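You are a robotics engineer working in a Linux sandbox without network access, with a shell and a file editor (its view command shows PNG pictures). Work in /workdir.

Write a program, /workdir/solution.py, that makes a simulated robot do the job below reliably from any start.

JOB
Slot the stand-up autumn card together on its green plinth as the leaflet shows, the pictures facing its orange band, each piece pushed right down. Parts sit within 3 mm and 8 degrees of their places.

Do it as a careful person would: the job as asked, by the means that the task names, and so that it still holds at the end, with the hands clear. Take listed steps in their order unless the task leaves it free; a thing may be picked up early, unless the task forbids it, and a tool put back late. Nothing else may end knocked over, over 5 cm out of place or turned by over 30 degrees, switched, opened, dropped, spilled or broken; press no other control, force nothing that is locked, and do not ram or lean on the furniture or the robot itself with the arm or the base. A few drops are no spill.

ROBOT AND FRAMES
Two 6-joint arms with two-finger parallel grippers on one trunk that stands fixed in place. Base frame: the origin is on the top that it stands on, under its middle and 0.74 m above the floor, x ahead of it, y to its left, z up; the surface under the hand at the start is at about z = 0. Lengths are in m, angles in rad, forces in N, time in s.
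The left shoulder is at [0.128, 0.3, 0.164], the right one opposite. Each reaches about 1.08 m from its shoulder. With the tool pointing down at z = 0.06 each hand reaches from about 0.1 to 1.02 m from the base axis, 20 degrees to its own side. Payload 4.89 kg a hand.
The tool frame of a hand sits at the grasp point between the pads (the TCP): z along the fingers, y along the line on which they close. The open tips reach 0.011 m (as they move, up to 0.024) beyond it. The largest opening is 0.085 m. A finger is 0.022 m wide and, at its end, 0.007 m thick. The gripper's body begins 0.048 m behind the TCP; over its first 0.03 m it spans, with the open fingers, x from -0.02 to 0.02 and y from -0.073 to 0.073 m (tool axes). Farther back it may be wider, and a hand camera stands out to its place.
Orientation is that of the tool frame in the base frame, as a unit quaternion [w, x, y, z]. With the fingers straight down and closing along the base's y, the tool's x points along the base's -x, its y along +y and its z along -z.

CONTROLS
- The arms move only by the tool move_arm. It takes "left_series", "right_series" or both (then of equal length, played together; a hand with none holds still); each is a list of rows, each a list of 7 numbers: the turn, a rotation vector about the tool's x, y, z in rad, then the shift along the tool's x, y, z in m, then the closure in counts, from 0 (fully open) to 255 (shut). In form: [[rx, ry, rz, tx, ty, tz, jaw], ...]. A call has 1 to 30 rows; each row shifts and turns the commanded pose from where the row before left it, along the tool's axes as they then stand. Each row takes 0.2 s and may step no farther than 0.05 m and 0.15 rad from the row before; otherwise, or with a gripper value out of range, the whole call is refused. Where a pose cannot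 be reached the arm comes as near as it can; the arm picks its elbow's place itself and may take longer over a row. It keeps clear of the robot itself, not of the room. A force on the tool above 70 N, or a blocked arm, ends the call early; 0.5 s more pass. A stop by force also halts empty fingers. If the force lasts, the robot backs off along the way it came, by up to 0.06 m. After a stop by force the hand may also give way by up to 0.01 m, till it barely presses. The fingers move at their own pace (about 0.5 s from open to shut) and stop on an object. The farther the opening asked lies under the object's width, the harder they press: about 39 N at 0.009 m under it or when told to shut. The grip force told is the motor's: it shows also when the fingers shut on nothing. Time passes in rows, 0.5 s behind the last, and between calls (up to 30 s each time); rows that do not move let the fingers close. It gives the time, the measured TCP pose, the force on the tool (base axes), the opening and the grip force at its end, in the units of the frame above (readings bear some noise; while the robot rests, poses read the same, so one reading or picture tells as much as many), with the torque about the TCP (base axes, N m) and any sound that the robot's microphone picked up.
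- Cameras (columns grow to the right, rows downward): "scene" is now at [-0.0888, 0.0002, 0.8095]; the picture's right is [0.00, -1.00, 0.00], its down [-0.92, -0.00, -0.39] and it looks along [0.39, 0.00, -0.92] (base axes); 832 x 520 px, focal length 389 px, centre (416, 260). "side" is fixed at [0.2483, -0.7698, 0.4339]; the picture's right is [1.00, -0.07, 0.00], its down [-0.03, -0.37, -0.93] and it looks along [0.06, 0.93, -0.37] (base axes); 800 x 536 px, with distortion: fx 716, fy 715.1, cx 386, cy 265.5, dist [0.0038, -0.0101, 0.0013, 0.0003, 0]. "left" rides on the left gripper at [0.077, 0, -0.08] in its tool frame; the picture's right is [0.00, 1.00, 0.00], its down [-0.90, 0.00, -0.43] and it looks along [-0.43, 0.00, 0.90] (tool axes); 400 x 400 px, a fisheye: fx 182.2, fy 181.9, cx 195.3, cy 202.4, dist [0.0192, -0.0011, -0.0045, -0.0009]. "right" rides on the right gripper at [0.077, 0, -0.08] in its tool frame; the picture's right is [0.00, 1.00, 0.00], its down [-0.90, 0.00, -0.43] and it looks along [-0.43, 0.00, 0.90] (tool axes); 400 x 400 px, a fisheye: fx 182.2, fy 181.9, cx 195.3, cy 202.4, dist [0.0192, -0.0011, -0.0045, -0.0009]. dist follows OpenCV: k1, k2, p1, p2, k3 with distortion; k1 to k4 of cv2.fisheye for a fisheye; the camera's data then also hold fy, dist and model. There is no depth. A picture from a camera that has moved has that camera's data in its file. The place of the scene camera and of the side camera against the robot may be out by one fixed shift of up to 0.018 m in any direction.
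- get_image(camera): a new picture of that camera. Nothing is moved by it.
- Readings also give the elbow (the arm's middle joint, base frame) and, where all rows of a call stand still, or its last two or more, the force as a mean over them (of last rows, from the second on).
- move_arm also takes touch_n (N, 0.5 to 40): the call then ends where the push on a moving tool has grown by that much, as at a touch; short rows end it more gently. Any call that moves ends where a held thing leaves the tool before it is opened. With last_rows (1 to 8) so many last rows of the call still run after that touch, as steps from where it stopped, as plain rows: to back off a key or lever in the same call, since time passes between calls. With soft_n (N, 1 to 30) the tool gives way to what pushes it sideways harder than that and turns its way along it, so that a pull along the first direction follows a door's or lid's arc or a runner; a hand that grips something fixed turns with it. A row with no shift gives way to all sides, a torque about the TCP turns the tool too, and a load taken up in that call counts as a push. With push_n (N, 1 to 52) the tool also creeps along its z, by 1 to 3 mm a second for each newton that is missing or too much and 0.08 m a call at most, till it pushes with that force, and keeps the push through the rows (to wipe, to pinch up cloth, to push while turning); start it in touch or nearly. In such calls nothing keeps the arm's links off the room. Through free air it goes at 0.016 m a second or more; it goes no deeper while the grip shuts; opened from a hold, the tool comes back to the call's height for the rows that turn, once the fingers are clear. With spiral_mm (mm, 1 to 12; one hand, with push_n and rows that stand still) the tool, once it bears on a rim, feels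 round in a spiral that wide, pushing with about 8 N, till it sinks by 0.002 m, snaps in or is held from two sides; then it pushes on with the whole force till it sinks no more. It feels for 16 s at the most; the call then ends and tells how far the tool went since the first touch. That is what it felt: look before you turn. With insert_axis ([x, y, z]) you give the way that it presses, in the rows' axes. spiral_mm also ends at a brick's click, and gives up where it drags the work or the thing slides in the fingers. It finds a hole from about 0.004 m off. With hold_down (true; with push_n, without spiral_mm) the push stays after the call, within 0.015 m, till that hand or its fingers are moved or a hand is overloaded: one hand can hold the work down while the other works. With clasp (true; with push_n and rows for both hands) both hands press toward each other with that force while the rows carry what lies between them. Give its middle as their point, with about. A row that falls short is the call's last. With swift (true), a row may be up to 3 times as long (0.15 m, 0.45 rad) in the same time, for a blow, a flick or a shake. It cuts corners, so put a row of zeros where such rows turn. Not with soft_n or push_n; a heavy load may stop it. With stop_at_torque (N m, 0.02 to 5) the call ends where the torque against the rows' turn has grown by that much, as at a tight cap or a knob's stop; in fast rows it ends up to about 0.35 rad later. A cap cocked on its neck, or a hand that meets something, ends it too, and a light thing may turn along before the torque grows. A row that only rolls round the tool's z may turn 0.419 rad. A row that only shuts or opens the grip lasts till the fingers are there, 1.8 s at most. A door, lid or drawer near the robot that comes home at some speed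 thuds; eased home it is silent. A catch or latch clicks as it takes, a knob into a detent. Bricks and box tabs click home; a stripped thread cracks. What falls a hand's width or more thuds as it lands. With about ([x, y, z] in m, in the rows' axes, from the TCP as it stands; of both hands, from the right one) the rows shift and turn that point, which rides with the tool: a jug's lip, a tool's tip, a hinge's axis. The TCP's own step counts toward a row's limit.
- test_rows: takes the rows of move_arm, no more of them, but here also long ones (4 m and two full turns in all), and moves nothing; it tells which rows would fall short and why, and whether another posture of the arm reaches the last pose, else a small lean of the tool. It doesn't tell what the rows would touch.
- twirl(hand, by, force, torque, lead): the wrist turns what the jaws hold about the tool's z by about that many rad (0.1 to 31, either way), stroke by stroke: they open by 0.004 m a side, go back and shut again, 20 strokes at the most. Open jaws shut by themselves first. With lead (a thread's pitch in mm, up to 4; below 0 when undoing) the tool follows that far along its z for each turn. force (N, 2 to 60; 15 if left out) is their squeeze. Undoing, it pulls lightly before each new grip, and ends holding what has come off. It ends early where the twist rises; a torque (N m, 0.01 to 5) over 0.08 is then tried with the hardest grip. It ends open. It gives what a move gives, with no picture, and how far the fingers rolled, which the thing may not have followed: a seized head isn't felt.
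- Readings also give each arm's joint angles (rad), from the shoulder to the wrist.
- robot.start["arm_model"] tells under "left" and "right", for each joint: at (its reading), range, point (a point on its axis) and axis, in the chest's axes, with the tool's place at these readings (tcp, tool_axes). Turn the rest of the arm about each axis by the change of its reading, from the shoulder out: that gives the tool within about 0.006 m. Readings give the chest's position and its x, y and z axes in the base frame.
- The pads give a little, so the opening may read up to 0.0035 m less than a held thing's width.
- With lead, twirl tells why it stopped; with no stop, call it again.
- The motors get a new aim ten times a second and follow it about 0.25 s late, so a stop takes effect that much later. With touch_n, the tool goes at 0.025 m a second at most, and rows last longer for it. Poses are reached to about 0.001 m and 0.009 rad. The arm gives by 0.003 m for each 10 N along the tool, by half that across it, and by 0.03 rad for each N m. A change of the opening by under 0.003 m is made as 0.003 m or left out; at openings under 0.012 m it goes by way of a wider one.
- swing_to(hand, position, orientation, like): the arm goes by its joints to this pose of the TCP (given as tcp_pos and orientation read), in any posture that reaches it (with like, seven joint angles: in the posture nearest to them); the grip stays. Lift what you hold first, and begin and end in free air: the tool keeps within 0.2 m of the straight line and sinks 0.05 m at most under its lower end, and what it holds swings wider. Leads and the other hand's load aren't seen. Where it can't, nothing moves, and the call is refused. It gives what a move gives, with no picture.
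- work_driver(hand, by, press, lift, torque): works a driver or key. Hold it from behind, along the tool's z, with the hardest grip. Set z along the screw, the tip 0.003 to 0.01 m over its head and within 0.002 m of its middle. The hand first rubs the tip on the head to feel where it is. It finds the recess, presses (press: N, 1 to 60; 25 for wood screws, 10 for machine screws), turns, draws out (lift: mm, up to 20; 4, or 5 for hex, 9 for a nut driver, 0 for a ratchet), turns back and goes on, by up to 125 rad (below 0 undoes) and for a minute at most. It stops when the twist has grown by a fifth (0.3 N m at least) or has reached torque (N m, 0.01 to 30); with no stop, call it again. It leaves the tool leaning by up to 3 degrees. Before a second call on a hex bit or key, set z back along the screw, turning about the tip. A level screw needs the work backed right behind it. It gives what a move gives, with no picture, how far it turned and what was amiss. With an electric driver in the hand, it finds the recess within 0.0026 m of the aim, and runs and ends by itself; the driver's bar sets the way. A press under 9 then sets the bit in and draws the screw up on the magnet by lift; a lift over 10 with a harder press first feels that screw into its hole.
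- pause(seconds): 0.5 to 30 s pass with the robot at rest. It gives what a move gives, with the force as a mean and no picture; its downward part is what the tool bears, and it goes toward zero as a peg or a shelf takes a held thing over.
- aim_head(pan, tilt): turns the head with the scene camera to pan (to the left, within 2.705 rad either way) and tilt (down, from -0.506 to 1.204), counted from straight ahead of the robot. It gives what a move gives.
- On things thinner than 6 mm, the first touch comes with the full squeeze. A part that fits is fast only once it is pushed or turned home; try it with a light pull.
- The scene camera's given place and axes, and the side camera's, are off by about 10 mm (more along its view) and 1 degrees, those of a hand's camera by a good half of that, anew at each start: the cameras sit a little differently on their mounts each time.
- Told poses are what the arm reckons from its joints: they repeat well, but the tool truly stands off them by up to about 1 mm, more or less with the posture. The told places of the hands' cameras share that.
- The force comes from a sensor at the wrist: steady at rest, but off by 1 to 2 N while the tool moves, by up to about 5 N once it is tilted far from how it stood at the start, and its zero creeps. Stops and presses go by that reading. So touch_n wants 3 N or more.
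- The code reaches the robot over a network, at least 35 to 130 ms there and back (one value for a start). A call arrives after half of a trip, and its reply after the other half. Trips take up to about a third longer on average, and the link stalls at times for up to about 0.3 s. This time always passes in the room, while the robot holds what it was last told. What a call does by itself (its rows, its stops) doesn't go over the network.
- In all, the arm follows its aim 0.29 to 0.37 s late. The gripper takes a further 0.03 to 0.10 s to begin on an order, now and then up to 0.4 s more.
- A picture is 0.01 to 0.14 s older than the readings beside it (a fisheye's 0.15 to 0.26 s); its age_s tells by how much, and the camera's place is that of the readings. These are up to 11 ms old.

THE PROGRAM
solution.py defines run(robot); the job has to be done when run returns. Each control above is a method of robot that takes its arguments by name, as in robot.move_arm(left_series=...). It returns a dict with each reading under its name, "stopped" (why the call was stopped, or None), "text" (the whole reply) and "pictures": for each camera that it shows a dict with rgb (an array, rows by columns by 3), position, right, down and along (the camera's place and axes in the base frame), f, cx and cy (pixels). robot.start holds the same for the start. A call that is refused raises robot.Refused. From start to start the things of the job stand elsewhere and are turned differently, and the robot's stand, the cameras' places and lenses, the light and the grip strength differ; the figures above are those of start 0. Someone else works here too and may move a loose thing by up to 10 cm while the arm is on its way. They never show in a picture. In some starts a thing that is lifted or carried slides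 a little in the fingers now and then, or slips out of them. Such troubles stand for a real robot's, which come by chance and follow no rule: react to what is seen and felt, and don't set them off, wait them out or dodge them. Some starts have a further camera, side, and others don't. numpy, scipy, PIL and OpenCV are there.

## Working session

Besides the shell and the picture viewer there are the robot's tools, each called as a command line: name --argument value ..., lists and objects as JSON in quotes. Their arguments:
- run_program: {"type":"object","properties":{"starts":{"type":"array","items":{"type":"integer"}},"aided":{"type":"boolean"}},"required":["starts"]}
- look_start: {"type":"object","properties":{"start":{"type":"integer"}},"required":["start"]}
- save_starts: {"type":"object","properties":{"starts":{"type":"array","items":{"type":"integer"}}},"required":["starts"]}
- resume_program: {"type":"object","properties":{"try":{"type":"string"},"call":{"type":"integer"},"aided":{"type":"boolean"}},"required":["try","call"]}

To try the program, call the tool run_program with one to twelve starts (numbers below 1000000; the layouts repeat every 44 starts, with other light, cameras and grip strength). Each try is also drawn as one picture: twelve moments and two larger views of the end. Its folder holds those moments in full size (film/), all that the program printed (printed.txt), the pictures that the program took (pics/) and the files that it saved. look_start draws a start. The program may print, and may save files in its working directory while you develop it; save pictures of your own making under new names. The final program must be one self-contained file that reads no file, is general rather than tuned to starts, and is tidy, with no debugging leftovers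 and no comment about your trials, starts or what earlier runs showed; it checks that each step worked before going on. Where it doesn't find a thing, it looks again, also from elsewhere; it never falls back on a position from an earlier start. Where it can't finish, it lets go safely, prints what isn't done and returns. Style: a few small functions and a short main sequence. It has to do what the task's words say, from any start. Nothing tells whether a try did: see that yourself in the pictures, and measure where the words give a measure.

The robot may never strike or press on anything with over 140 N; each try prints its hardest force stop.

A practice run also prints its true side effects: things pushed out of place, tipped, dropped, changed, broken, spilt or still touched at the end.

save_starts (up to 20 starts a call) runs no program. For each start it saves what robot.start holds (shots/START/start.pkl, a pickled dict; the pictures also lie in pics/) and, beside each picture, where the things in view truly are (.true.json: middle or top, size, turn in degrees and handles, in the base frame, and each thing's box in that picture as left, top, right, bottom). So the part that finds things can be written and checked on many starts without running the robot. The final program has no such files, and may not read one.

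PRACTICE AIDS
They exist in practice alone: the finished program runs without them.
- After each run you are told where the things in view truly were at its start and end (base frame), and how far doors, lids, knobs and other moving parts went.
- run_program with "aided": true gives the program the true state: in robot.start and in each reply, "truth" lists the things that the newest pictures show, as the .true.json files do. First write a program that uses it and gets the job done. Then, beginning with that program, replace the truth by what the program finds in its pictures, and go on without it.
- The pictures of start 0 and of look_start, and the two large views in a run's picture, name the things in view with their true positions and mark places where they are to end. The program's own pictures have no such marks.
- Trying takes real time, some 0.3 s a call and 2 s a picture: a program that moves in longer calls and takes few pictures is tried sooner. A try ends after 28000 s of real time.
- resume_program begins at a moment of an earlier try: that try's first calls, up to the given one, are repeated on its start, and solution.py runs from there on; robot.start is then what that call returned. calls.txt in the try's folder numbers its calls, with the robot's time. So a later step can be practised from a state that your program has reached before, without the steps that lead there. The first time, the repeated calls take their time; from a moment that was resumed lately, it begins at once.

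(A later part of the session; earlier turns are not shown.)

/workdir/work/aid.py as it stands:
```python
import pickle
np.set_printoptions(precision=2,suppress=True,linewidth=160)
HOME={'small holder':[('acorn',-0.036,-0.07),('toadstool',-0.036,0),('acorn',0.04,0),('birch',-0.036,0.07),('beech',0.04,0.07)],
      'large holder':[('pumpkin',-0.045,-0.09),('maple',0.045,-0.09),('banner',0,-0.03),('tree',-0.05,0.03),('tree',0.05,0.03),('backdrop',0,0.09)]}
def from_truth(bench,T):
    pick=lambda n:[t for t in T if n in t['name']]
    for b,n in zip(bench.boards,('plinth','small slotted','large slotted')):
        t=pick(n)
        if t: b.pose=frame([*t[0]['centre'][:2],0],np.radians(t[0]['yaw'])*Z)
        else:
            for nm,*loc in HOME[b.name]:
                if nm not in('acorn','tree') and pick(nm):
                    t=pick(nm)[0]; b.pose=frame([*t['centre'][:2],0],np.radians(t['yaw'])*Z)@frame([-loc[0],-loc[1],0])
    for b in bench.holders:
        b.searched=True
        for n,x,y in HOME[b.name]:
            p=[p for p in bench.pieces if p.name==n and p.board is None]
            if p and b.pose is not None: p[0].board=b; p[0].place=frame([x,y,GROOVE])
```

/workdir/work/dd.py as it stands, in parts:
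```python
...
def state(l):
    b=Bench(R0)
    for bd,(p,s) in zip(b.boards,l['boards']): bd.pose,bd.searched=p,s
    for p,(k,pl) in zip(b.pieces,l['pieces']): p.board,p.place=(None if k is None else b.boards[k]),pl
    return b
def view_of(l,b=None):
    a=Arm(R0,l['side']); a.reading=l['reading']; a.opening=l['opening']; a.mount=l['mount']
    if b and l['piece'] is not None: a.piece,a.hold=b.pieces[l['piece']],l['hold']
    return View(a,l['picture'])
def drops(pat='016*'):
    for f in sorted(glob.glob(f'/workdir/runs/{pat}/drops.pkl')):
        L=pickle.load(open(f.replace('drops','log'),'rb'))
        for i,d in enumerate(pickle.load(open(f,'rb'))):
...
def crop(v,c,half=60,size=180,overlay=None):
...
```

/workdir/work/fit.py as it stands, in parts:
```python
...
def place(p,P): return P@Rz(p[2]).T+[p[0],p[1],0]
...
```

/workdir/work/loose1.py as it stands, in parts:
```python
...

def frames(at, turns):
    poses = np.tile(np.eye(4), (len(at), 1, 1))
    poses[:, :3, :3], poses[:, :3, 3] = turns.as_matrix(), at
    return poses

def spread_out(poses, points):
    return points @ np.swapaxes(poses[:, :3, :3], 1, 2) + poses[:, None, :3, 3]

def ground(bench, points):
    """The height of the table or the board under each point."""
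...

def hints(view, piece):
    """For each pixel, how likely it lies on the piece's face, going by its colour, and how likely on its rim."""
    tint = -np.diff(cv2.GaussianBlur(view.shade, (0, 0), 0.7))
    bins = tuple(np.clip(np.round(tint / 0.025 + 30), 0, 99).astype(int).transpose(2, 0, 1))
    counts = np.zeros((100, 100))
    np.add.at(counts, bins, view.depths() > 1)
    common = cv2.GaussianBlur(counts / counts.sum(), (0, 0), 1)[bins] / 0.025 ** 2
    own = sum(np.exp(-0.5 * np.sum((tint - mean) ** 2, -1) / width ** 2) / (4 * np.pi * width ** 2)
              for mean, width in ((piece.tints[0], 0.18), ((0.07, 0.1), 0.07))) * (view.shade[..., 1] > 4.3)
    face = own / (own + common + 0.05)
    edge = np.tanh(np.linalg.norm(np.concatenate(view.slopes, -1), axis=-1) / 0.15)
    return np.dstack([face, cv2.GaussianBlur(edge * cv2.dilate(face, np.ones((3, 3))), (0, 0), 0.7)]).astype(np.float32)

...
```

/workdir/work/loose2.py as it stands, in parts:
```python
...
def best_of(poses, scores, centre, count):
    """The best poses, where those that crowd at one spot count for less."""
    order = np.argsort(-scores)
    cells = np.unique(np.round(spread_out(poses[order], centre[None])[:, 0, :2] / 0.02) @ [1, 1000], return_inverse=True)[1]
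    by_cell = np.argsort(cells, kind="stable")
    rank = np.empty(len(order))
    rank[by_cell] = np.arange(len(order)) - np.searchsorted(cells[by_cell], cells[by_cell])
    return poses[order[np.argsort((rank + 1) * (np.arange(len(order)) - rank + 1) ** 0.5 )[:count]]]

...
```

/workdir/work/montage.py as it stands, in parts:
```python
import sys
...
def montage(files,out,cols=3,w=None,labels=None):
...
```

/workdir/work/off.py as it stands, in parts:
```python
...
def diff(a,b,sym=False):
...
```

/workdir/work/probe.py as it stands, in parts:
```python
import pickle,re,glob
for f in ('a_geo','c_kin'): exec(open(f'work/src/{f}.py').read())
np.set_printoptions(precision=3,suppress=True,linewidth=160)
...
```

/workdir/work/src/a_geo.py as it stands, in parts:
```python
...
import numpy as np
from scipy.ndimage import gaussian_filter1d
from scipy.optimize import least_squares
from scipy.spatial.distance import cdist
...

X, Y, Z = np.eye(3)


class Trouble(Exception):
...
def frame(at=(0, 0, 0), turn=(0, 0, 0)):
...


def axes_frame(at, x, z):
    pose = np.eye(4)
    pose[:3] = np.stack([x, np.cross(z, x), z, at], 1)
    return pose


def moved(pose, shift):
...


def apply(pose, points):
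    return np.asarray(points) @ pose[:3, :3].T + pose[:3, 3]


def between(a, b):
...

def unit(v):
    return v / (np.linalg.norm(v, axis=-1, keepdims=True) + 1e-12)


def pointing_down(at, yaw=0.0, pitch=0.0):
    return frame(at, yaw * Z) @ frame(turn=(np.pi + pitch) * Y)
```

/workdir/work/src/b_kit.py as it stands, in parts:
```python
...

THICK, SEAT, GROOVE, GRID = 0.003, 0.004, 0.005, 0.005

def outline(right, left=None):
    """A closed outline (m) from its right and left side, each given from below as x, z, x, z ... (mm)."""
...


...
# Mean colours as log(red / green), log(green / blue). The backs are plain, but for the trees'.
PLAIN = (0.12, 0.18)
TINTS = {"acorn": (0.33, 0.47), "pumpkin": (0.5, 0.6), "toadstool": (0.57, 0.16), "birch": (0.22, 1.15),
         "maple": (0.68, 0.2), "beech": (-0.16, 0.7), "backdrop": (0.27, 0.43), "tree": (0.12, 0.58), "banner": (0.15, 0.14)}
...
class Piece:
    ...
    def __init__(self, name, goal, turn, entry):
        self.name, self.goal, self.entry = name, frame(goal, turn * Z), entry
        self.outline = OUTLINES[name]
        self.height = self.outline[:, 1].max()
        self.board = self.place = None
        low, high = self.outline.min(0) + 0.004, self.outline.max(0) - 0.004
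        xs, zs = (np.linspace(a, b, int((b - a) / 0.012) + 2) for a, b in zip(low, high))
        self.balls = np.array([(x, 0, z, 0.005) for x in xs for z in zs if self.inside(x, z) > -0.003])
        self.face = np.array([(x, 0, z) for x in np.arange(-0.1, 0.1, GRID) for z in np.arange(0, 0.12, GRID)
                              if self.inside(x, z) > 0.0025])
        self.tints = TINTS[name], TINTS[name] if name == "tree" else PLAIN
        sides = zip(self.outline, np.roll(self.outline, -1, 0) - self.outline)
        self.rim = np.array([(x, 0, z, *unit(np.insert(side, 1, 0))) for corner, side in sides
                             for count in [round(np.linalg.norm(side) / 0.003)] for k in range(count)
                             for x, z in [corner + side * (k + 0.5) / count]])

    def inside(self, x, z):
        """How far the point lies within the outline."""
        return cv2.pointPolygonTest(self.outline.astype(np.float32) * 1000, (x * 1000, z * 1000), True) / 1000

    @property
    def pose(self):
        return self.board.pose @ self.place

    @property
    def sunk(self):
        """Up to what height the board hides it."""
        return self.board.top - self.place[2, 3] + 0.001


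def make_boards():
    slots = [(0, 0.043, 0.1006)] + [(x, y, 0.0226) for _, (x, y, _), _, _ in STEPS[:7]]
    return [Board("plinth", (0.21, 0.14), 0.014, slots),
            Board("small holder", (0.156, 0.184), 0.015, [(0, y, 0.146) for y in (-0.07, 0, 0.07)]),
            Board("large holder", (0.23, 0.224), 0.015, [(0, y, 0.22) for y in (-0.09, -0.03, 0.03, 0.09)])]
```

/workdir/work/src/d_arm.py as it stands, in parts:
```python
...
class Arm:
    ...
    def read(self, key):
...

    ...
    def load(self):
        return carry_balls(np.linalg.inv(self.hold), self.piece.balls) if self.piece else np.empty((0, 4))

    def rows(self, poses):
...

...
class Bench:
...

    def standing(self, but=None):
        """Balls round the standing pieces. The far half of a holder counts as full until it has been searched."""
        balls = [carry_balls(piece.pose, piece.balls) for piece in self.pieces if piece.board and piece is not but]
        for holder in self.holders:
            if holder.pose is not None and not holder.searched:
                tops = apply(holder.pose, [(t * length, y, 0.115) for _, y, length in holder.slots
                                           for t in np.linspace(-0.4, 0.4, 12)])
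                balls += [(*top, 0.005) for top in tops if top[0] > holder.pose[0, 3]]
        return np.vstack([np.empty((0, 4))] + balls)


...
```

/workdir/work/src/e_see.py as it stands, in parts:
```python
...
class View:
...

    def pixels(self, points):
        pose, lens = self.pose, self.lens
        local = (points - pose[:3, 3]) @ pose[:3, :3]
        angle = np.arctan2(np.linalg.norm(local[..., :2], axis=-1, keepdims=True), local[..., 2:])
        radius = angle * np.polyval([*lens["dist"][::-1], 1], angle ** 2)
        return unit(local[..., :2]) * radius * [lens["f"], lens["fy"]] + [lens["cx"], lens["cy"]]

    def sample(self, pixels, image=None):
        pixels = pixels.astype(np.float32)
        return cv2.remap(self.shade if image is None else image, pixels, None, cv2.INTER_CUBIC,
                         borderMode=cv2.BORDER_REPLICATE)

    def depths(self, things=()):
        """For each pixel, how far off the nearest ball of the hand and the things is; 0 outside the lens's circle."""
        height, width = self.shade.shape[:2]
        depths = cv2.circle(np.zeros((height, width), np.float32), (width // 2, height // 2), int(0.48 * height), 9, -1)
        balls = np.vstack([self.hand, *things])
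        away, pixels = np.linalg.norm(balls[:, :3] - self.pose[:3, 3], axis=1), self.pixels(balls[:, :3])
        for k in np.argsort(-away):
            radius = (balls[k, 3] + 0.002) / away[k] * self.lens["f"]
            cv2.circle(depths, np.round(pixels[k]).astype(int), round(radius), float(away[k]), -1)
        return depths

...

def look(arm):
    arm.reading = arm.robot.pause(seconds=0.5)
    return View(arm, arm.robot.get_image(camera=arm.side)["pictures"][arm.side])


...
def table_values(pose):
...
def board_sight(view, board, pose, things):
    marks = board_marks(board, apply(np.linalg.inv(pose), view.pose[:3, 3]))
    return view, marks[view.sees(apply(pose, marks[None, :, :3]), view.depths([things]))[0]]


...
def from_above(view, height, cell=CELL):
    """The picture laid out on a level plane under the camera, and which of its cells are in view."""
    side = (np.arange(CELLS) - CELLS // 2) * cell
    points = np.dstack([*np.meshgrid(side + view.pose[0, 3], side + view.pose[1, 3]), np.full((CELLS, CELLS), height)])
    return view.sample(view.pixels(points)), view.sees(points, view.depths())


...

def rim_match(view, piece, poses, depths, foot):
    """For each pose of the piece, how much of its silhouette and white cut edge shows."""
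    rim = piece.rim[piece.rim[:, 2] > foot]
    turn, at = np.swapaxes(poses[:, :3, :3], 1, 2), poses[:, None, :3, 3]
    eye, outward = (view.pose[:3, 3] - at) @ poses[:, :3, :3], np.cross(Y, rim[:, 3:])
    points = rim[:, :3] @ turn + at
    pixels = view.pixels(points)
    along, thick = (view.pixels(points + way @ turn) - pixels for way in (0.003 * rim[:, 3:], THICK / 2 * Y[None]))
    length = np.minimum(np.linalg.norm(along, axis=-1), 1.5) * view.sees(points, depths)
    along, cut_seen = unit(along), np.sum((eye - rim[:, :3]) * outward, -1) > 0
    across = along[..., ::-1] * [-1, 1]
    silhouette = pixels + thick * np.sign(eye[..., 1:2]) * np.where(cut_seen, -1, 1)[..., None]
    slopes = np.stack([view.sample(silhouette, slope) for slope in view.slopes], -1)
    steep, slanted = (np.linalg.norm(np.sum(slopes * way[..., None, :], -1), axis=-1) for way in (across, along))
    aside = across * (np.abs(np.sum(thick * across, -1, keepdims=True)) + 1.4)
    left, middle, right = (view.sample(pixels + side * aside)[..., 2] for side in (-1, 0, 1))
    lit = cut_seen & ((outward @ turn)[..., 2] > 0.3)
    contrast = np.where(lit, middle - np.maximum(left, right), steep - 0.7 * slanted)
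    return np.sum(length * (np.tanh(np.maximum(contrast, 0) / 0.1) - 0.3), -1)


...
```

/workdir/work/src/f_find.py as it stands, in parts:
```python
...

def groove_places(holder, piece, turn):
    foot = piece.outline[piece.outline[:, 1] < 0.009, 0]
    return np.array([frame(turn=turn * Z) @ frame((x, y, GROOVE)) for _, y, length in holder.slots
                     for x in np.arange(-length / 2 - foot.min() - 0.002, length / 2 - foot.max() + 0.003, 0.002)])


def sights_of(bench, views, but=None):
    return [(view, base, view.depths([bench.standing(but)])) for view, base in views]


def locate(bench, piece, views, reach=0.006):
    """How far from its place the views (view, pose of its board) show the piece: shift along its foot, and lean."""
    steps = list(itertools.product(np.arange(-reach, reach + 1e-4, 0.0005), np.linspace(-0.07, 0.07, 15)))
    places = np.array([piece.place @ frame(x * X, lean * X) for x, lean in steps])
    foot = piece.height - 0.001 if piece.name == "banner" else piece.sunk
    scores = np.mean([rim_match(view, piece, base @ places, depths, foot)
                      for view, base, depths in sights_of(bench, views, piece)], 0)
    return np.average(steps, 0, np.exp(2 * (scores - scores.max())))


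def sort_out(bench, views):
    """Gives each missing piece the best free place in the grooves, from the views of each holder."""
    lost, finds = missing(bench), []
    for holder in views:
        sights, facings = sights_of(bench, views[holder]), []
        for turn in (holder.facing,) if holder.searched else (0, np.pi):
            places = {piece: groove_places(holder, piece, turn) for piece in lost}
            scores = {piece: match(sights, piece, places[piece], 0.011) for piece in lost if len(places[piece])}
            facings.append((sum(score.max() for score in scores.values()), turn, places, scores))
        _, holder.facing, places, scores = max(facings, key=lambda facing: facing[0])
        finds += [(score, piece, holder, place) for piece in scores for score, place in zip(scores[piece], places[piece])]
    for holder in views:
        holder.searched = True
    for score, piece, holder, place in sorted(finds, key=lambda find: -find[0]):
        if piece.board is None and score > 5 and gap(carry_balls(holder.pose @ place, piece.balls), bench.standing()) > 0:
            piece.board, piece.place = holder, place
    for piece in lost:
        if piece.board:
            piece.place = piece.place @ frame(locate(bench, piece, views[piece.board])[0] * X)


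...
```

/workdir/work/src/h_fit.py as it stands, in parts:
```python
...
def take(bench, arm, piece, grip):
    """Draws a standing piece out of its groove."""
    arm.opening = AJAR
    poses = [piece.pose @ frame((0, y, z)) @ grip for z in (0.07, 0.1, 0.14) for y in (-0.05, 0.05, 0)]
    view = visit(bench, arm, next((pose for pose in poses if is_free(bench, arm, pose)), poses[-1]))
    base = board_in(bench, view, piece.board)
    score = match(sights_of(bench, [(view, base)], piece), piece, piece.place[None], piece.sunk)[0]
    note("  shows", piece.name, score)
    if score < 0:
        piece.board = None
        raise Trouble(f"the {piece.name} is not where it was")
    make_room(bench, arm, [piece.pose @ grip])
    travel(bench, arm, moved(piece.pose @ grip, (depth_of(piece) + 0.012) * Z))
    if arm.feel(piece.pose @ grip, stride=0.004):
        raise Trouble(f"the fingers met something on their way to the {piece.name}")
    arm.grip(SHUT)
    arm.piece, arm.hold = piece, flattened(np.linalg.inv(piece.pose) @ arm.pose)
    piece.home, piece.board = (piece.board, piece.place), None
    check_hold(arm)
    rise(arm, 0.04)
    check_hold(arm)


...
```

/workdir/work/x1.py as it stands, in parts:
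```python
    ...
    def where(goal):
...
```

```bash
cd /workdir/work; cp -r src src_v1; python - <<'E'
import re
def sub(f,old,new,n=1):
    s=open(f).read(); assert s.count(old)>=1,(f,old); open(f,'w').write(s.replace(old,new) if n==0 else s.replace(old,new,n))
def cut(f,a,b,new):
    s=open(f).read(); i=s.index(a); j=s.index(b,i) if b else len(s); open(f,'w').write(s[:i]+new+s[j:])
sub('src/a_geo.py','''def axes_frame(''','''def frames(at, turns):
    poses = np.tile(np.eye(4), (len(at), 1, 1))
    poses[:, :3, :3], poses[:, :3, 3] = turns.as_matrix(), at
    return poses


def axes_frame(''')
sub('src/a_geo.py','''def apply(pose, points):
    return np.asarray(points) @ pose[:3, :3].T + pose[:3, 3]
''','''def apply(pose, points):
    """The points carried along by a pose, or by each of a stack of poses."""
    return points @ np.swapaxes(pose[..., :3, :3], -1, -2) + (pose[:3, 3] if pose.ndim == 2 else pose[:, None, :3, 3])
''')
sub('src/a_geo.py','''def unit(v):
    return v / (np.linalg.norm(v, axis=-1, keepdims=True) + 1e-12)
''','''def dot(a, b):
    return np.einsum("...i,...i", a, b)


def norm(v):
    return np.sqrt(dot(v, v))


def unit(v):
    return v / (norm(v)[..., None] + 1e-12)
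''')
sub('src/a_geo.py','import gaussian_filter1d','import gaussian_filter, gaussian_filter1d')
sub('src/a_geo.py','import least_squares','import differential_evolution, least_squares')
cut('src/e_see.py','    def pixels(self, points):','    def sample(','''    def pixels(self, points):
        pose, lens = self.pose, self.lens
        local = (points - pose[:3, 3]) @ pose[:3, :3]
        aside = norm(local[..., :2]) + 1e-12
        angle = np.arctan2(aside, local[..., 2])
        scale = angle / aside * np.polyval([*lens["dist"][::-1], 1], angle ** 2)
        return local[..., :2] * scale[..., None] * [lens["f"], lens["fy"]] + [lens["cx"], lens["cy"]]

''')
cut('src/e_see.py','    def depths(self','def look(arm)','''    def depths(self, things):
        """For each pixel, how far off the nearest ball of the hand and the things is; 0 outside the lens's circle."""
        height, width = self.shade.shape[:2]
        depths = cv2.circle(np.zeros((height, width), np.float32), (width // 2, height // 2), int(0.48 * height), 9, -1)
        balls = np.vstack([self.hand, things])
        away, pixels = norm(balls[:, :3] - self.pose[:3, 3]), self.pixels(balls[:, :3])
        for k in np.argsort(-away):
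            radius = (balls[k, 3] + 0.002) / away[k] * self.lens["f"]
            cv2.circle(depths, np.round(pixels[k]).astype(int), round(radius), float(away[k]), -1)
        return depths

    def sees(self, points, depths):
        """Which of these rows of points are in the picture with nothing before them."""
        nearest = cv2.remap(depths, self.pixels(points).astype(np.float32), None, cv2.INTER_NEAREST)
        return norm(points - self.pose[:3, 3]) < nearest - 0.002


class Sight:
    """A view of the bench as it stands, but for one piece. Poses that are matched in it count from its base."""

    def __init__(self, bench, view, but=None, base=np.eye(4)):
        self.view, self.base, self.ground, self.depths = view, base, bench.ground, view.depths(bench.standing(but))

    def shows(self, points):
        return self.view.sees(points, self.depths) & (points[..., 2] > self.ground(points))


''')
sub('src/e_see.py','view.depths([things])','view.depths(things)')
sub('src/e_see.py','view.depths())','view.depths(NOTHING))')
cut('src/e_see.py','def rim_match(',None,'''def rim_match(sight, rim, poses):
    """For each pose of a piece, how much of its silhouette and white cut edge shows."""
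    view, poses, outward = sight.view, sight.base @ poses, np.cross(Y, rim[:, 3:])
    turn, eye = np.swapaxes(poses[:, :3, :3], 1, 2), apply(np.linalg.inv(poses), view.pose[None, :3, 3])
    points = apply(poses, rim[:, :3])
    pixels = view.pixels(points)
    along, thick = (view.pixels(points + way @ turn) - pixels for way in (0.003 * rim[:, 3:], THICK / 2 * Y[None]))
    length = np.minimum(norm(along), 1.5) * sight.shows(points)
    along, cut_seen = unit(along), dot(eye - rim[:, :3], outward) > 0
    across = along[..., ::-1] * [-1, 1]
    silhouette = pixels + thick * np.sign(eye[..., 1:2]) * np.where(cut_seen, -1, 1)[..., None]
    slopes = np.stack([view.sample(silhouette, slope) for slope in view.slopes], -1)
    steep, slanted = (norm(dot(slopes, way[..., None, :])) for way in (across, along))
    aside = across * (np.abs(dot(thick, across))[..., None] + 1.4)
    left, middle, right = (view.sample(pixels + side * aside)[..., 2] for side in (-1, 0, 1))
    lit = cut_seen & ((outward @ turn)[..., 2] > 0.3) & (np.abs(poses[:, 2:3, 1]) < 0.5)
    contrast = np.where(lit, middle - np.maximum(left, right), steep - 0.7 * slanted)
    return dot(length, np.tanh(np.maximum(contrast, 0) / 0.1) - 0.3)


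def face_match(sight, piece, poses):
    """For each pose of the piece, how well the colour of its face agrees."""
    view, poses = sight.view, sight.base @ poses
    points = apply(poses, few(piece.face, 60))
    seen, eye = sight.shows(points), view.pose[:3, 3] - points.mean(1)
    tint = np.sum(-np.diff(view.sample(view.pixels(points))) * seen[..., None], 1) / (seen.sum(1)[:, None] + 1e-9)
    slant = dot(unit(eye), poses[:, :3, 1])
    wrong = norm(tint - np.where(slant[:, None] < 0, *piece.tints))
    area = seen.mean(1) * len(piece.face) * np.maximum(np.abs(slant) - 0.15, 0)
    return np.sqrt(area) * GRID * view.lens["f"] / norm(eye) * (0.6 - np.minimum(wrong * 3, 1.2))


def match(sights, piece, poses):
    """How well the piece matches at each of these poses."""
    return np.mean([rim_match(sight, piece.rim, poses) + face_match(sight, piece, poses) for sight in sights], 0)
''')
sub('src/a_geo.py','def pointing_down(','''def few(rows, count):
    return rows[::max(1, len(rows) // count)]


def pointing_down(''')
sub('src/a_geo.py','X, Y, Z = np.eye(3)\n','X, Y, Z = np.eye(3)\nNOTHING = np.empty((0, 4))\n')
for f in('d_arm','e_see','f_find'): sub(f'src/{f}.py','np.empty((0, 4))','NOTHING',0)
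sub('src/d_arm.py','''    def standing(self, but=None):''','''    def ground(self, points):
        """The height of the table or the board under each point."""
        heights = np.zeros(points.shape[:-1])
        for board in self.boards:
            x, y, _ = np.moveaxis(np.abs(apply(np.linalg.inv(board.pose), points)), -1, 0)
            heights[(x < board.size[0] / 2) & (y < board.size[1] / 2)] = board.top
        return heights

    def standing(self, but=None):''')
cut('src/f_find.py','def sights_of(','def locate(','')
sub('src/f_find.py','''    foot = piece.height - 0.001 if piece.name == "banner" else piece.sunk
    scores = np.mean([rim_match(view, piece, base @ places, depths, foot)
                      for view, base, depths in sights_of(bench, views, piece)], 0)
''','''    rim = piece.rim[piece.rim[:, 2] > piece.height - 0.001] if piece.name == "banner" else piece.rim
    scores = np.mean([rim_match(Sight(bench, view, piece, base), rim, places) for view, base in views], 0)
''')
sub('src/f_find.py','sights_of(bench, views[holder]), []','[Sight(bench, view, None, base) for view, base in views[holder]], []')
sub('src/f_find.py','places[piece], 0.011)','places[piece])')
sub('src/h_fit.py','match(sights_of(bench, [(view, base)], piece), piece, piece.place[None], piece.sunk)','match([Sight(bench, view, piece, base)], piece, piece.place[None])')
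cut('src/b_kit.py','''
    @property
    def sunk''','\n\ndef make_boards','')
sub('src/b_kit.py','''        self.tints = TINTS''','''        self.centre = self.face.mean(0)
        self.tints = TINTS''')
E
cat > src/f_loose.py <<'E'


# ---------------------------------------------------------------- finding a piece that fell

VOXEL = 0.002
RANDOM = np.random.default_rng(0)


def hints(view, piece):
    """For each pixel, how likely it lies on the piece's face, going by its colour, and how likely on its rim."""
    tint = -np.diff(cv2.GaussianBlur(view.shade, (0, 0), 0.7))
    bins = tuple(np.moveaxis(np.clip(np.round(tint / 0.025 + 30), 0, 99).astype(int), 2, 0))
    counts = np.zeros((100, 100))
    np.add.at(counts, bins, view.depths(NOTHING) > 1)
    common = gaussian_filter(counts / counts.sum(), 1)[bins] / 0.025 ** 2
    own = sum(np.exp(-0.5 * (norm(tint - mean) / width) ** 2) / (4 * np.pi * width ** 2)
              for mean, width in ((piece.tints[0], 0.18), (WHITE, 0.07))) * (view.shade[..., 1] > 4.3)
    face = own / (own + common + 0.05)
    ridge = np.tanh(cv2.morphologyEx(view.shade[..., 2], cv2.MORPH_TOPHAT, np.ones((5, 5))) / 0.15)
    face = np.maximum(cv2.morphologyEx(face, cv2.MORPH_OPEN, np.ones((3, 3))), face * ridge)
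    edge = np.tanh(norm(np.dstack(view.slopes)) / 0.15)
    return np.dstack([face, gaussian_filter(edge * cv2.dilate(face, np.ones((5, 5))), 0.7)]).astype(np.float32)


class Space:
    """The room over the table round a point: for each voxel, the hints that the sights share, and its height."""

    def __init__(self, bench, piece, sights, near):
        reach = 0.15 + np.ptp(piece.outline, axis=0).max() / 2
        self.corner, self.shape = np.array([*near[:2] - reach, THICK / 2]), (int(2 * reach / VOXEL),) * 2 + (68,)
        points = (self.corner + VOXEL * np.moveaxis(np.indices(self.shape), 0, -1)).reshape(self.shape[0], -1, 3)
        logs = sum(np.log(0.1 + np.where(sight.shows(points)[..., None],
                                         sight.view.sample(sight.view.pixels(points), hints(sight.view, piece)), 0.15).clip(0))
                   for sight in sights)
        height = points[..., 2] - bench.ground(points)
        inside = (height > 0) & (points[..., 0] < bench.far_side + 0.08)
        values = np.dstack([(np.exp(logs / len(sights)) - 0.1) * inside[..., None], height])
        self.values = np.pad(values.reshape(*self.shape, 3)[1:-1, 1:-1, :-1], ((1, 1), (1, 1), (0, 1), (0, 0)))

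    def scorer(self, piece, blur):
        """A quick measure of how well poses of the piece agree with the hints and rest on the ground."""
        values = gaussian_filter(self.values.astype(np.float32), (blur, blur, blur, 0)).reshape(-1, 3)

        def score(poses):
            face, rim = (values.take(np.ravel_multi_index(tuple(cells.astype(int).T), self.shape, "clip"), 0)
                         for points in (few(piece.face, 20), few(piece.rim[:, :3], 40))
                         for cells in [apply(moved(poses, -self.corner), points) / VOXEL + 0.5])
            return 0.5 * face[..., 0].mean(0) + rim[..., 1].mean(0) - 20 * np.maximum(rim[..., 2].min(0) - 0.004, 0)
        return score

    def spots(self, count):
        """Random points on the table, the more of them where the hints are stronger."""
        weight = gaussian_filter(self.values[..., :25, 0], 2).max(2) ** 2 + 1e-9
        cells = np.unravel_index(RANDOM.choice(weight.size, count, p=(weight / weight.sum()).ravel()), weight.shape)
        return self.corner + VOXEL * np.c_[cells[0], cells[1], np.zeros(count)]


def settled(bench, piece, poses):
    """The poses raised or lowered till the piece rests on the ground."""
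    rim, poses = apply(poses, few(piece.rim[:, :3], 30)), poses.copy()
    poses[:, 2, 3] += (bench.ground(rim) - rim[..., 2]).max(1) + np.abs(poses[:, 2, 1]) * THICK / 2
    return poses


def scattered(bench, piece, spots):
    """Random ways for a piece to come to rest at these spots: upright, on edge, leaning or nearly flat."""
    kind, spin, yaw = RANDOM.random((3, len(spots)))
    tilt = np.select([kind < 0.3, kind < 0.4], [0, RANDOM.uniform(-1.5, 1.5, len(spots))],
                     RANDOM.normal(RANDOM.choice([-np.pi / 2, np.pi / 2], len(spots)), 0.25))
    turns = Rotation.from_euler("yxz", np.c_[2 * np.pi * spin * (kind > 0.15), tilt, 2 * np.pi * yaw])
    return settled(bench, piece, frames(spots, turns) @ frame(-piece.centre))


def nudged(piece, poses, moves):
    """The poses shifted and turned about the piece's centre; turns are given by how far they move its rim."""
    x, _, z = 1.5 * piece.rim[:, :3].std(0)
    steps = frames(moves[:, :3], Rotation.from_rotvec(moves[:, 3:] / [z, np.hypot(x, z), x]))
    return poses @ frame(piece.centre) @ steps @ frame(-piece.centre)


def best_of(piece, poses, scores, count):
    """The best poses, where those that crowd at one spot count for less."""
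    poses, rank = poses[np.argsort(-scores)], np.arange(len(poses))
    spots = np.round(apply(poses, piece.centre[None])[:, 0] / 0.02) @ [1, 1000, 0]
    order, rivals = np.argsort(spots, kind="stable"), rank.copy()
    rivals[order] = rank - np.searchsorted(spots[order], spots[order])
    return poses[np.argsort((rivals + 1) * np.sqrt(rank - rivals + 1))[:count]]


def climb(score, piece, poses, rounds):
    """Improves poses by random trials, in rounds of (poses kept, trials for each, step). Returns the best first."""
    scores = score(poses)
    for keep, trials, step in rounds:
        poses = np.repeat(best_of(piece, poses, scores, keep), trials, 0)
        moves = RANDOM.normal(0, step, (len(poses), 6)) * (RANDOM.random((len(poses), 6)) < 0.6)
        moves[::trials] = 0
        poses = nudged(piece, poses, moves)
        scores = score(poses).reshape(-1, trials)
        poses, scores = poses[np.arange(len(scores)) * trials + scores.argmax(1)], scores.max(1)
    return best_of(piece, poses, scores, len(poses))


def distinct(piece, poses, count):
    """The first so many poses that differ from those before them."""
    marks, kept = apply(poses, few(piece.rim[:, :3], 6)), [0]
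    for k in range(len(poses)):
        if len(kept) < count and norm(marks[kept] - marks[k]).mean(1).min() > 0.003:
            kept.append(k)
    return poses[kept]


def polish(sights, piece, pose, reach=0.005):
    """The pose near this one that matches best, after its score."""
    best = differential_evolution(lambda moves: -match(sights, piece, nudged(piece, pose, moves.T)), [(-reach, reach)] * 6,
                                  x0=np.zeros(6), popsize=6, maxiter=35, tol=0.002, recombination=0.9, mutation=(0.4, 0.8),
                                  rng=RANDOM, vectorized=True, updating="deferred", polish=False)
    return -best.fun, nudged(piece, pose, best.x[None])[0]


def candidates(bench, piece, sights, near):
    """The poses of a loose piece round a point that the sights bear out best."""
    space = Space(bench, piece, sights, near)
    poses = climb(space.scorer(piece, 1.2), piece, scattered(bench, piece, space.spots(150000)),
                  [(5000, 10, 0.004), (3000, 15, 0.003)])
    poses = distinct(piece, climb(space.scorer(piece, 0.5), piece, poses,
                                  [(2000, 15, 0.003), (1500, 20, 0.002), (1500, 20, 0.0015), (1500, 20, 0.001)]), 150)
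    sunk = [board.pose @ place for board in bench.boards for turn in (0, np.pi) for place in groove_places(board, piece, turn)]
    poses = np.vstack([poses, poses @ frame(2 * piece.centre * X, np.pi * Z), np.reshape(sunk, (-1, 4, 4))])
    return climb(functools.partial(match, sights, piece), piece, poses,
                 [(100, 8, 0.0015), (50, 12, 0.0015), (25, 20, 0.001), (12, 25, 0.001)])
E
python - <<'E'
s=open('/workdir/work/src/b_kit.py').read()
s=s.replace('PLAIN = (0.12, 0.18)','PLAIN, WHITE = (0.12, 0.18), (0.07, 0.1)'); open('/workdir/work/src/b_kit.py','w').write(s)
s=open('/workdir/work/src/f_find.py').read()
a=s.index('def groove_places'); b=s.index('def locate(')
s=s[:a]+'''def groove_places(board, piece, turn):
    """The places, 2 mm apart, at which the piece can stand in the board's slots, turned this way."""
    low, high = np.percentile(piece.outline[piece.outline[:, 1] < 0.009, 0] * np.cos(turn), [0, 100])
    return np.array([frame((x + shift, y, board.top - SLOT_DEPTH), turn * Z) for x, y, length in board.slots
                     for shift in np.arange(-length / 2 - low, length / 2 - high + 0.001, 0.002)]).reshape(-1, 4, 4)


'''+s[b:]
open('/workdir/work/src/f_find.py','w').write(s)
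s=open('/workdir/work/src/b_kit.py').read()
s=s.replace('THICK, SEAT, GROOVE, GRID = 0.003, 0.004, 0.005, 0.005','THICK, SEAT, SLOT_DEPTH, GRID = 0.003, 0.004, 0.01, 0.005'); open('/workdir/work/src/b_kit.py','w').write(s)
E
sed -i 's/GROOVE/0.005/' aid.py; cat lib.py
cat > t17.py <<'E'
from dd import *
part=int(sys.argv[1]); res={}
for d in list(drops())[part::2]:
    if sys.argv[2:] and d['id'] not in sys.argv[2:]: continue
    b=state(d['L'][d['second']-1]); p=b.pieces[d['k']]; t0=time.time(); t=d['truth']; c=np.insert((p.outline.min(0)+p.outline.max(0))/2,1,0)
    S1,S2=([Sight(b,view_of(l)) for l in d['L'][d[i]:d[j]]] for i,j in(('first','second'),('second','end')))
    P=candidates(b,p,S1,d['at'][:3,3]); E=norm(apply(P,c[None])[:,0]-t['centre']); s1=match(S1,p,P)
    near=P[E<0.03]; o=''
    if len(near):
        near=distinct(p,near[np.argsort(-match(S1+S2,p,near))],2)
        s,pose=max((polish(S1+S2,p,q) for q in near),key=lambda x:x[0]); res[d['id']]=pose
        o='-> e%.1f %d/%d y%d s%.0f'%(norm(apply(pose,c)-t['centre'])*1e3,np.degrees(np.arccos(pose[2,2])),t['tilt'],(np.degrees(table_values(pose)[2])-t['yaw']+180)%360-180,s)
    print(d['id'],p.name,'e%.0f s%.0f rival %.0f'%(E[0]*1e3,s1[E<0.03].max(initial=0),s1[E>0.03].max(initial=0)),o,'%.0fs'%(time.time()-t0),flush=True)
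pickle.dump(res,open(f'/tmp/res{part}.pkl','wb'))
E
export OMP_NUM_THREADS=1 OPENBLAS_NUM_THREADS=1; (python t17.py 0 > /tmp/o0 2>&1 &  python t17.py 1 > /tmp/o1 2>&1; wait); sort -V /tmp/o0 /tmp/o1 | paste - -
```

```text
import glob
def source(upto='z'):
    return ''.join(open(f).read() for f in sorted(glob.glob('/workdir/work/src/*.py')) if f.split('/')[-1][0]<=upto)
AttributeError: 'Bench' object has no attribute 'ground'	AttributeError: 'Bench' object has no attribute 'ground'
Traceback (most recent call last):	Traceback (most recent call last):
  File "/workdir/work/t17.py", line 6, in <genexpr>	  File "/workdir/work/t17.py", line 6, in <genexpr>
  File "/workdir/work/t17.py", line 6, in <module>	  File "/workdir/work/t17.py", line 6, in <module>
  File "<string>", line 540, in __init__	  File "<string>", line 540, in __init__
    S1,S2=([Sight(b,view_of(l)) for l in d['L'][d[i]:d[j]]] for i,j in(('first','second'),('second','end')))	    S1,S2=([Sight(b,view_of(l)) for l in d['L'][d[i]:d[j]]] for i,j in(('first','second'),('second','end')))
  File "<stdin>", line 115, in <module>
  File "<stdin>", line 3, in sub
AssertionError: ('src/e_see.py', 'np.empty((0, 4))')
```

```bash
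cd /workdir/work; cat > ed.py <<'E'
def sub(f,old,new,n=1):
    f='/workdir/work/src/'+f+'.py'; s=open(f).read(); assert s.count(old)>=1,(f,old); open(f,'w').write(s.replace(old,new) if n==0 else s.replace(old,new,n))
def cut(f,a,b,new):
    f='/workdir/work/src/'+f+'.py'; s=open(f).read(); i=s.index(a); j=s.index(b,i) if b else len(s); open(f,'w').write(s[:i]+new+s[j:])
E
python - <<'E'
from ed import *
sub('f_find','np.empty((0, 4))','NOTHING',0)
sub('d_arm','''    def standing(self, but=None):''','''    def ground(self, points):
        """The height of the table or the board under each point."""
        heights = np.zeros(points.shape[:-1])
        for board in self.boards:
            x, y, _ = np.moveaxis(np.abs(apply(np.linalg.inv(board.pose), points)), -1, 0)
            heights[(x < board.size[0] / 2) & (y < board.size[1] / 2)] = board.top
        return heights

    def standing(self, but=None):''')
sub('f_find','''    foot = piece.height - 0.001 if piece.name == "banner" else piece.sunk
    scores = np.mean([rim_match(view, piece, base @ places, depths, foot)
                      for view, base, depths in sights_of(bench, views, piece)], 0)
''','''    rim = piece.rim[piece.rim[:, 2] > piece.height - 0.001] if piece.name == "banner" else piece.rim
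    scores = np.mean([rim_match(Sight(bench, view, piece, base), rim, places) for view, base in views], 0)
''')
sub('f_find','sights_of(bench, views[holder]), []','[Sight(bench, view, None, base) for view, base in views[holder]], []')
sub('f_find','places[piece], 0.011)','places[piece])')
sub('h_fit','match(sights_of(bench, [(view, base)], piece), piece, piece.place[None], piece.sunk)','match([Sight(bench, view, piece, base)], piece, piece.place[None])')
cut('b_kit','''
    @property
    def sunk''','\n\ndef make_boards','')
sub('b_kit','''        self.tints = TINTS''','''        self.centre = self.face.mean(0)
        self.tints = TINTS''')
E
grep -n "sights_of\|sunk" src/*.py | cut -c1-120
export OMP_NUM_THREADS=1 OPENBLAS_NUM_THREADS=1; (timeout 570 python t17.py 0 > /tmp/o0 2>&1 &  timeout 570 python t17.py 1 > /tmp/o1 2>&1; wait); sort -V /tmp/o0 /tmp/o1 | paste - -
```

```text
src/f_loose.py:127:    sunk = [board.pose @ place for board in bench.boards for turn in (0, np.pi) for place in groove_p
src/f_loose.py:128:    poses = np.vstack([poses, poses @ frame(2 * piece.centre * X, np.pi * Z), np.reshape(sunk, (-1, 4
9.0 acorn e1 s21 rival 20 -> e1.0 0/0 y0 s27 16s	9.1 pumpkin e1 s29 rival 17 -> e0.7 0/0 y0 s30 17s
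9.2 toadstool e1 s30 rival 25 -> e0.6 1/0 y0 s33 17s	9.3 birch e0 s49 rival 41 -> e0.4 0/0 y0 s55 18s
9.4 maple e2 s87 rival 38 -> e0.8 99/100 y0 s91 16s	9.5 beech e1 s77 rival 42 -> e0.7 103/102 y0 s78 18s
9.6 backdrop e2 s176 rival 75 -> e0.5 8/9 y0 s179 25s	9.7 tree e13 s71 rival 48 -> e10.1 1/2 y0 s77 20s
9.8 tree e308 s38 rival 39 -> e14.9 87/90 y0 s28 18s	9.9 banner e2 s153 rival 99 -> e0.7 93/90 y0 s103 21s
12.0 acorn e1 s21 rival 14 -> e0.5 1/0 y-1 s25 16s	12.1 pumpkin e176 s30 rival 34 -> e8.2 55/0 y2 s28 16s
12.2 toadstool e197 s23 rival 30 -> e1.2 0/0 y-1 s25 19s	12.3 maple e0 s56 rival 38 -> e0.6 0/0 y0 s60 18s
12.4 beech e2 s42 rival 42 -> e1.7 91/90 y-1 s47 18s	12.5 tree e6 s90 rival 59 -> e6.8 97/96 y0 s86 23s
12.6 tree e14 s76 rival 62 -> e11.6 0/0 y0 s84 23s	12.7 banner e1 s128 rival 90 -> e0.4 1/1 y0 s129 24s
14.0 acorn e1 s26 rival 21 -> e0.9 0/0 y0 s28 14s	14.1 pumpkin e1 s55 rival 29 -> e1.4 90/90 y0 s56 17s
14.2 tree e2 s85 rival 61 -> e1.3 0/0 y0 s87 21s	14.3 banner e2 s121 rival 93 -> e0.6 0/0 y0 s125 25s
17.0 acorn e2 s28 rival 25 -> e1.1 1/0 y2 s33 16s	17.1 birch e2 s83 rival 53 -> e0.9 90/90 y0 s88 18s
17.2 maple e1 s75 rival 34 -> e1.1 113/112 y0 s74 20s	17.3 tree e6 s105 rival 42 -> e1.2 91/90 y-1 s125 24s
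18.0 acorn e147 s0 rival 24  13s	18.1 pumpkin e1 s46 rival 23 -> e1.3 62/63 y0 s49 17s
18.2 toadstool e13 s31 rival 27 -> e0.3 0/0 y0 s34 16s	18.3 maple e2 s93 rival 28 -> e0.9 89/90 y0 s97 19s
18.4 tree e6 s93 rival 31 -> e0.5 90/90 y0 s146 22s	18.5 banner e3 s162 rival 105 -> e0.5 89/90 y0 s147 27s
19.0 toadstool e1 s32 rival 29 -> e0.9 0/0 y0 s36 18s	19.1 maple e2 s88 rival 33 -> e1.2 76/78 y0 s92 20s
19.2 tree e2 s116 rival 54 -> e0.4 90/90 y0 s126 23s	19.3 tree e161 s58 rival 114 -> e5.4 70/108 y-179 s55 22s
20.0 acorn e2 s23 rival 19 -> e1.0 0/0 y0 s26 13s	20.1 acorn e1 s28 rival 26 -> e0.8 2/0 y0 s30 15s
20.2 beech e240 s35 rival 38 -> e1.4 2/2 y0 s47 16s	20.3 banner e2 s134 rival 93 -> e1.0 2/0 y0 s133 23s
22.0 pumpkin e1 s25 rival 24 -> e0.7 0/0 y0 s28 16s	22.1 beech e2 s71 rival 43 -> e1.5 102/102 y0 s74 16s
22.2 tree e5 s94 rival 70 -> e1.5 86/82 y0 s118 21s	22.3 tree e2 s100 rival 49 -> e1.0 100/101 y0 s111 22s
22.4 banner e171 s88 rival 92 -> e13.5 0/0 y179 s87 24s	23.0 acorn e1 s36 rival 21 -> e0.7 95/94 y-2 s40 18s
25.0 acorn e175 s21 rival 21 -> e1.2 1/0 y0 s24 14s	25.1 tree e177 s50 rival 55 -> e26.9 68/88 y-131 s38 25s
25.2 banner e2 s138 rival 96 -> e1.7 1/0 y0 s146 25s	
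```

```bash
cd /workdir/work; cat > t19.py <<'E'
from dd import *
res={**pickle.load(open('/tmp/res0.pkl','rb')),**pickle.load(open('/tmp/res1.pkl','rb'))}
ims=[];lab=[]
for d in drops():
    if d['id'] not in sys.argv[1:]: continue
    b=state(d['L'][d['second']-1]); p=b.pieces[d['k']]
    for l in d['L'][d['second']:d['end']][:4]:
        v=view_of(l); half=int(max(30,0.62*np.ptp(p.outline,axis=0).max()*182/norm(v.pose[:3,3]-d['truth']['centre'])))
        ims.append(crop(v,d['truth']['centre'],half,250,[apply(res[d['id']],p.rim[:,:3])] if d['id'] in res else None)); lab.append(d['id'])
    while len(ims)%4: ims.append(Image.new('RGB',(250,250))); lab.append('')
montage(ims,'/tmp/m.png',4,None,lab)
E
python t19.py 9.8 12.1 12.5 12.6 18.0 22.4
```

```text
(no output)
```

View /tmp/m.png

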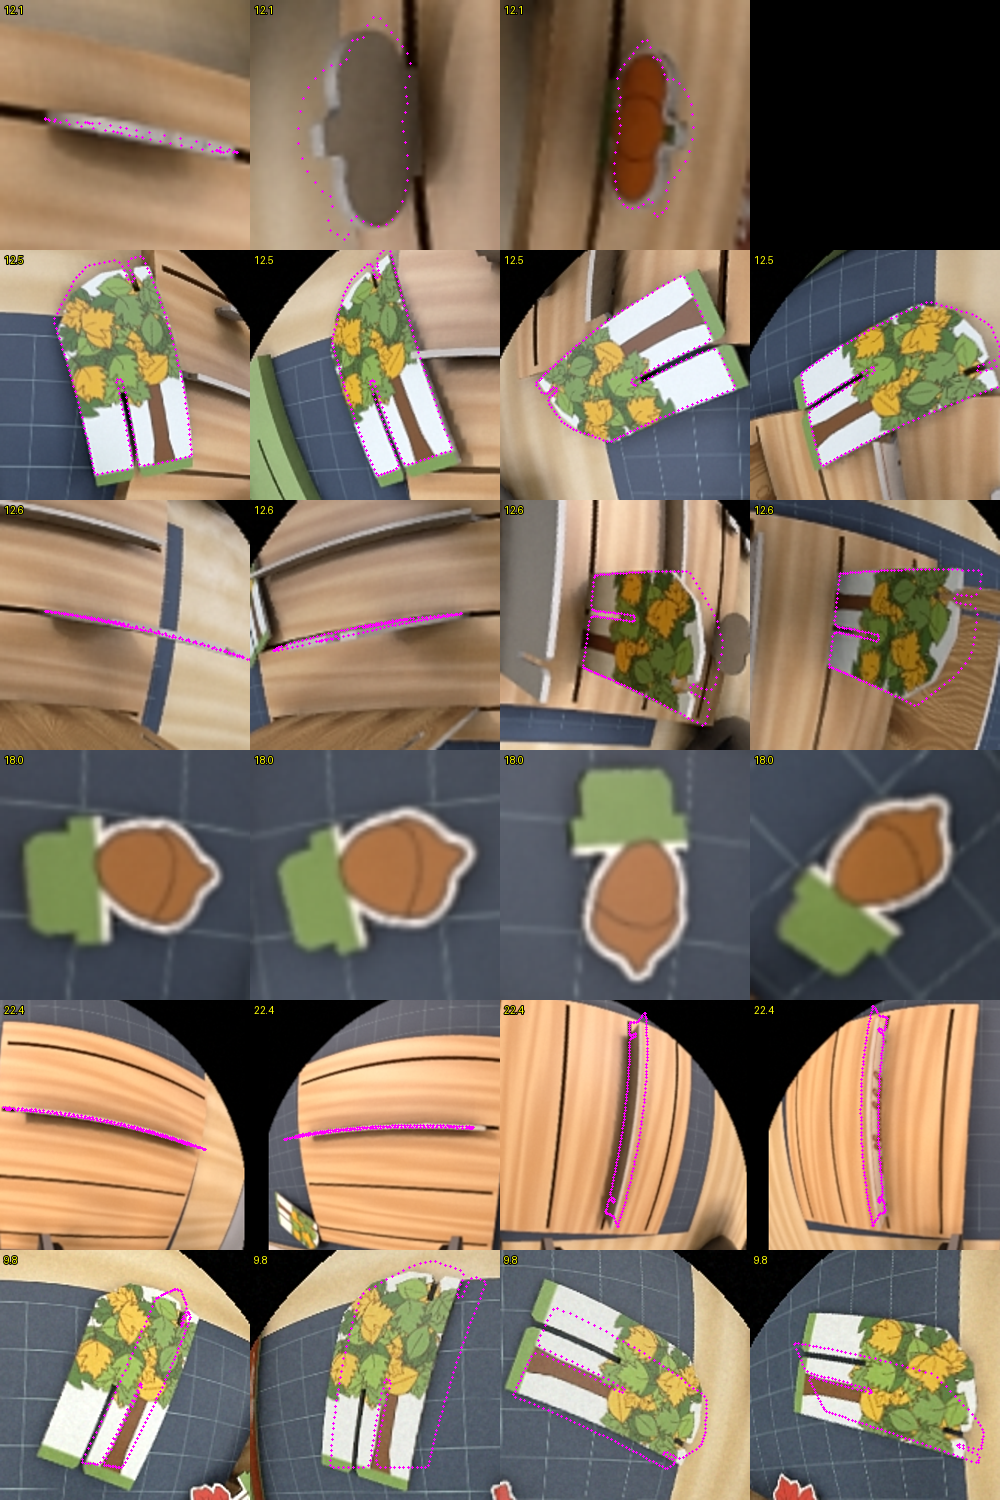

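```bash
cd /workdir/work; cat > t20.py <<'E'
from dd import *
res={**pickle.load(open('/tmp/res0.pkl','rb')),**pickle.load(open('/tmp/res1.pkl','rb'))}
out={}
for d in drops():
    if d['id'] not in res: continue
    b=state(d['L'][d['second']-1]); p=b.pieces[d['k']]; c=np.insert((p.outline.min(0)+p.outline.max(0))/2,1,0); P=res[d['id']]
    if norm(apply(P,c)-d['truth']['centre'])>0.002: continue
    r={}
    for l in d['L'][d['first']:d['end']]:
        s=Sight(b,view_of(l)); pts=apply(P[None],few(p.face,60)); seen=s.shows(pts)[0]; sl=dot(unit(s.view.pose[:3,3]-pts[0].mean(0)),P[:3,1])
        if seen.mean()<0.5 or abs(sl)<0.3: continue
        t=-np.diff(s.view.sample(s.view.pixels(pts)))[0][seen]
        r.setdefault('front' if sl<0 else 'back',[]).append([*t.mean(0),*t.std(0),np.abs(t[:,0]-np.median(t[:,0])).mean()])
    for k,v in r.items(): out.setdefault((p.name,k),[]).append((d['id'],'up' if abs(P[2,1])<0.5 else 'flat',np.median(v,0)))
for k in sorted(out):
    for u in('up','flat'):
        v=[x[2] for x in out[k] if x[1]==u]
        if v: print(k,u,len(v),np.mean(v,0),np.std(v,0) if k[0]!='banner' else [(x[0],x[2]) for x in out[k] if x[1]==u])
E
python t20.py
```

```text
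('acorn', 'back') up 8 [0.07 0.14 0.01 0.01 0.01] [0.03 0.04 0.01 0.01 0.  ]
('acorn', 'front') up 8 [0.21 0.47 0.2  0.16 0.17] [0.05 0.06 0.02 0.02 0.02]
('backdrop', 'back') up 1 [0.03 0.14 0.01 0.02 0.01] [0. 0. 0. 0. 0.]
('backdrop', 'front') up 1 [0.24 0.4  0.02 0.03 0.02] [0. 0. 0. 0. 0.]
('banner', 'back') up 4 [0.13 0.17 0.03 0.03 0.02] [('12.7', array([0.13, 0.13, 0.03, 0.03, 0.02], dtype=float32)), ('14.3', array([0.16, 0.22, 0.02, 0.03, 0.02], dtype=float32)), ('20.3', array([0.16, 0.2 , 0.04, 0.03, 0.03], dtype=float32)), ('25.2', array([0.09, 0.15, 0.03, 0.03, 0.03], dtype=float32))]
('banner', 'back') flat 1 [0.03 0.07 0.01 0.01 0.01] [('9.9', array([0.03, 0.07, 0.01, 0.01, 0.01], dtype=float32))]
('banner', 'front') up 4 [0.15 0.14 0.1  0.05 0.07] [('12.7', array([0.11, 0.08, 0.09, 0.04, 0.06], dtype=float32)), ('14.3', array([0.17, 0.2 , 0.08, 0.06, 0.06], dtype=float32)), ('20.3', array([0.19, 0.17, 0.12, 0.07, 0.08], dtype=float32)), ('25.2', array([0.14, 0.13, 0.1 , 0.05, 0.07], dtype=float32))]
('banner', 'front') flat 1 [0.13 0.09 0.11 0.04 0.07] [('18.5', array([0.13, 0.09, 0.11, 0.04, 0.07], dtype=float32))]
('beech', 'back') up 1 [0.08 0.11 0.   0.01 0.  ] [0. 0. 0. 0. 0.]
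('beech', 'front') up 1 [-0.11  0.57  0.09  0.22  0.07] [0. 0. 0. 0. 0.]
('beech', 'front') flat 3 [-0.15  0.5   0.07  0.14  0.04] [0.02 0.06 0.   0.01 0.  ]
('birch', 'back') up 1 [0.04 0.11 0.   0.02 0.  ] [0. 0. 0. 0. 0.]
('birch', 'back') flat 1 [0.04 0.09 0.   0.01 0.  ] [0. 0. 0. 0. 0.]
('birch', 'front') up 1 [0.14 0.73 0.09 0.41 0.07] [0. 0. 0. 0. 0.]
('maple', 'back') up 1 [0.09 0.13 0.01 0.02 0.01] [0. 0. 0. 0. 0.]
('maple', 'back') flat 1 [0.07 0.07 0.   0.01 0.  ] [0. 0. 0. 0. 0.]
('maple', 'front') up 1 [0.69 0.18 0.39 0.11 0.27] [0. 0. 0. 0. 0.]
('maple', 'front') flat 3 [0.66 0.21 0.38 0.11 0.23] [0.04 0.05 0.02 0.   0.02]
('pumpkin', 'back') up 3 [0.05 0.11 0.01 0.01 0.01] [0.02 0.03 0.   0.   0.  ]
('pumpkin', 'back') flat 1 [0.04 0.08 0.   0.   0.  ] [0. 0. 0. 0. 0.]
('pumpkin', 'front') up 3 [0.47 0.72 0.21 0.2  0.14] [0.02 0.14 0.05 0.03 0.03]
('toadstool', 'back') up 4 [0.1  0.16 0.02 0.03 0.01] [0.05 0.05 0.01 0.01 0.01]
('toadstool', 'front') up 4 [0.47 0.18 0.41 0.1  0.36] [0.05 0.05 0.04 0.04 0.04]
('tree', 'back') up 1 [0.04 0.54 0.14 0.36 0.11] [0. 0. 0. 0. 0.]
('tree', 'back') flat 2 [0.03 0.44 0.14 0.3  0.11] [0. 0. 0. 0. 0.]
('tree', 'front') up 1 [0.03 0.59 0.14 0.32 0.11] [0. 0. 0. 0. 0.]
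('tree', 'front') flat 3 [0.04 0.41 0.14 0.3  0.1 ] [0.01 0.02 0.01 0.01 0.  ]
```

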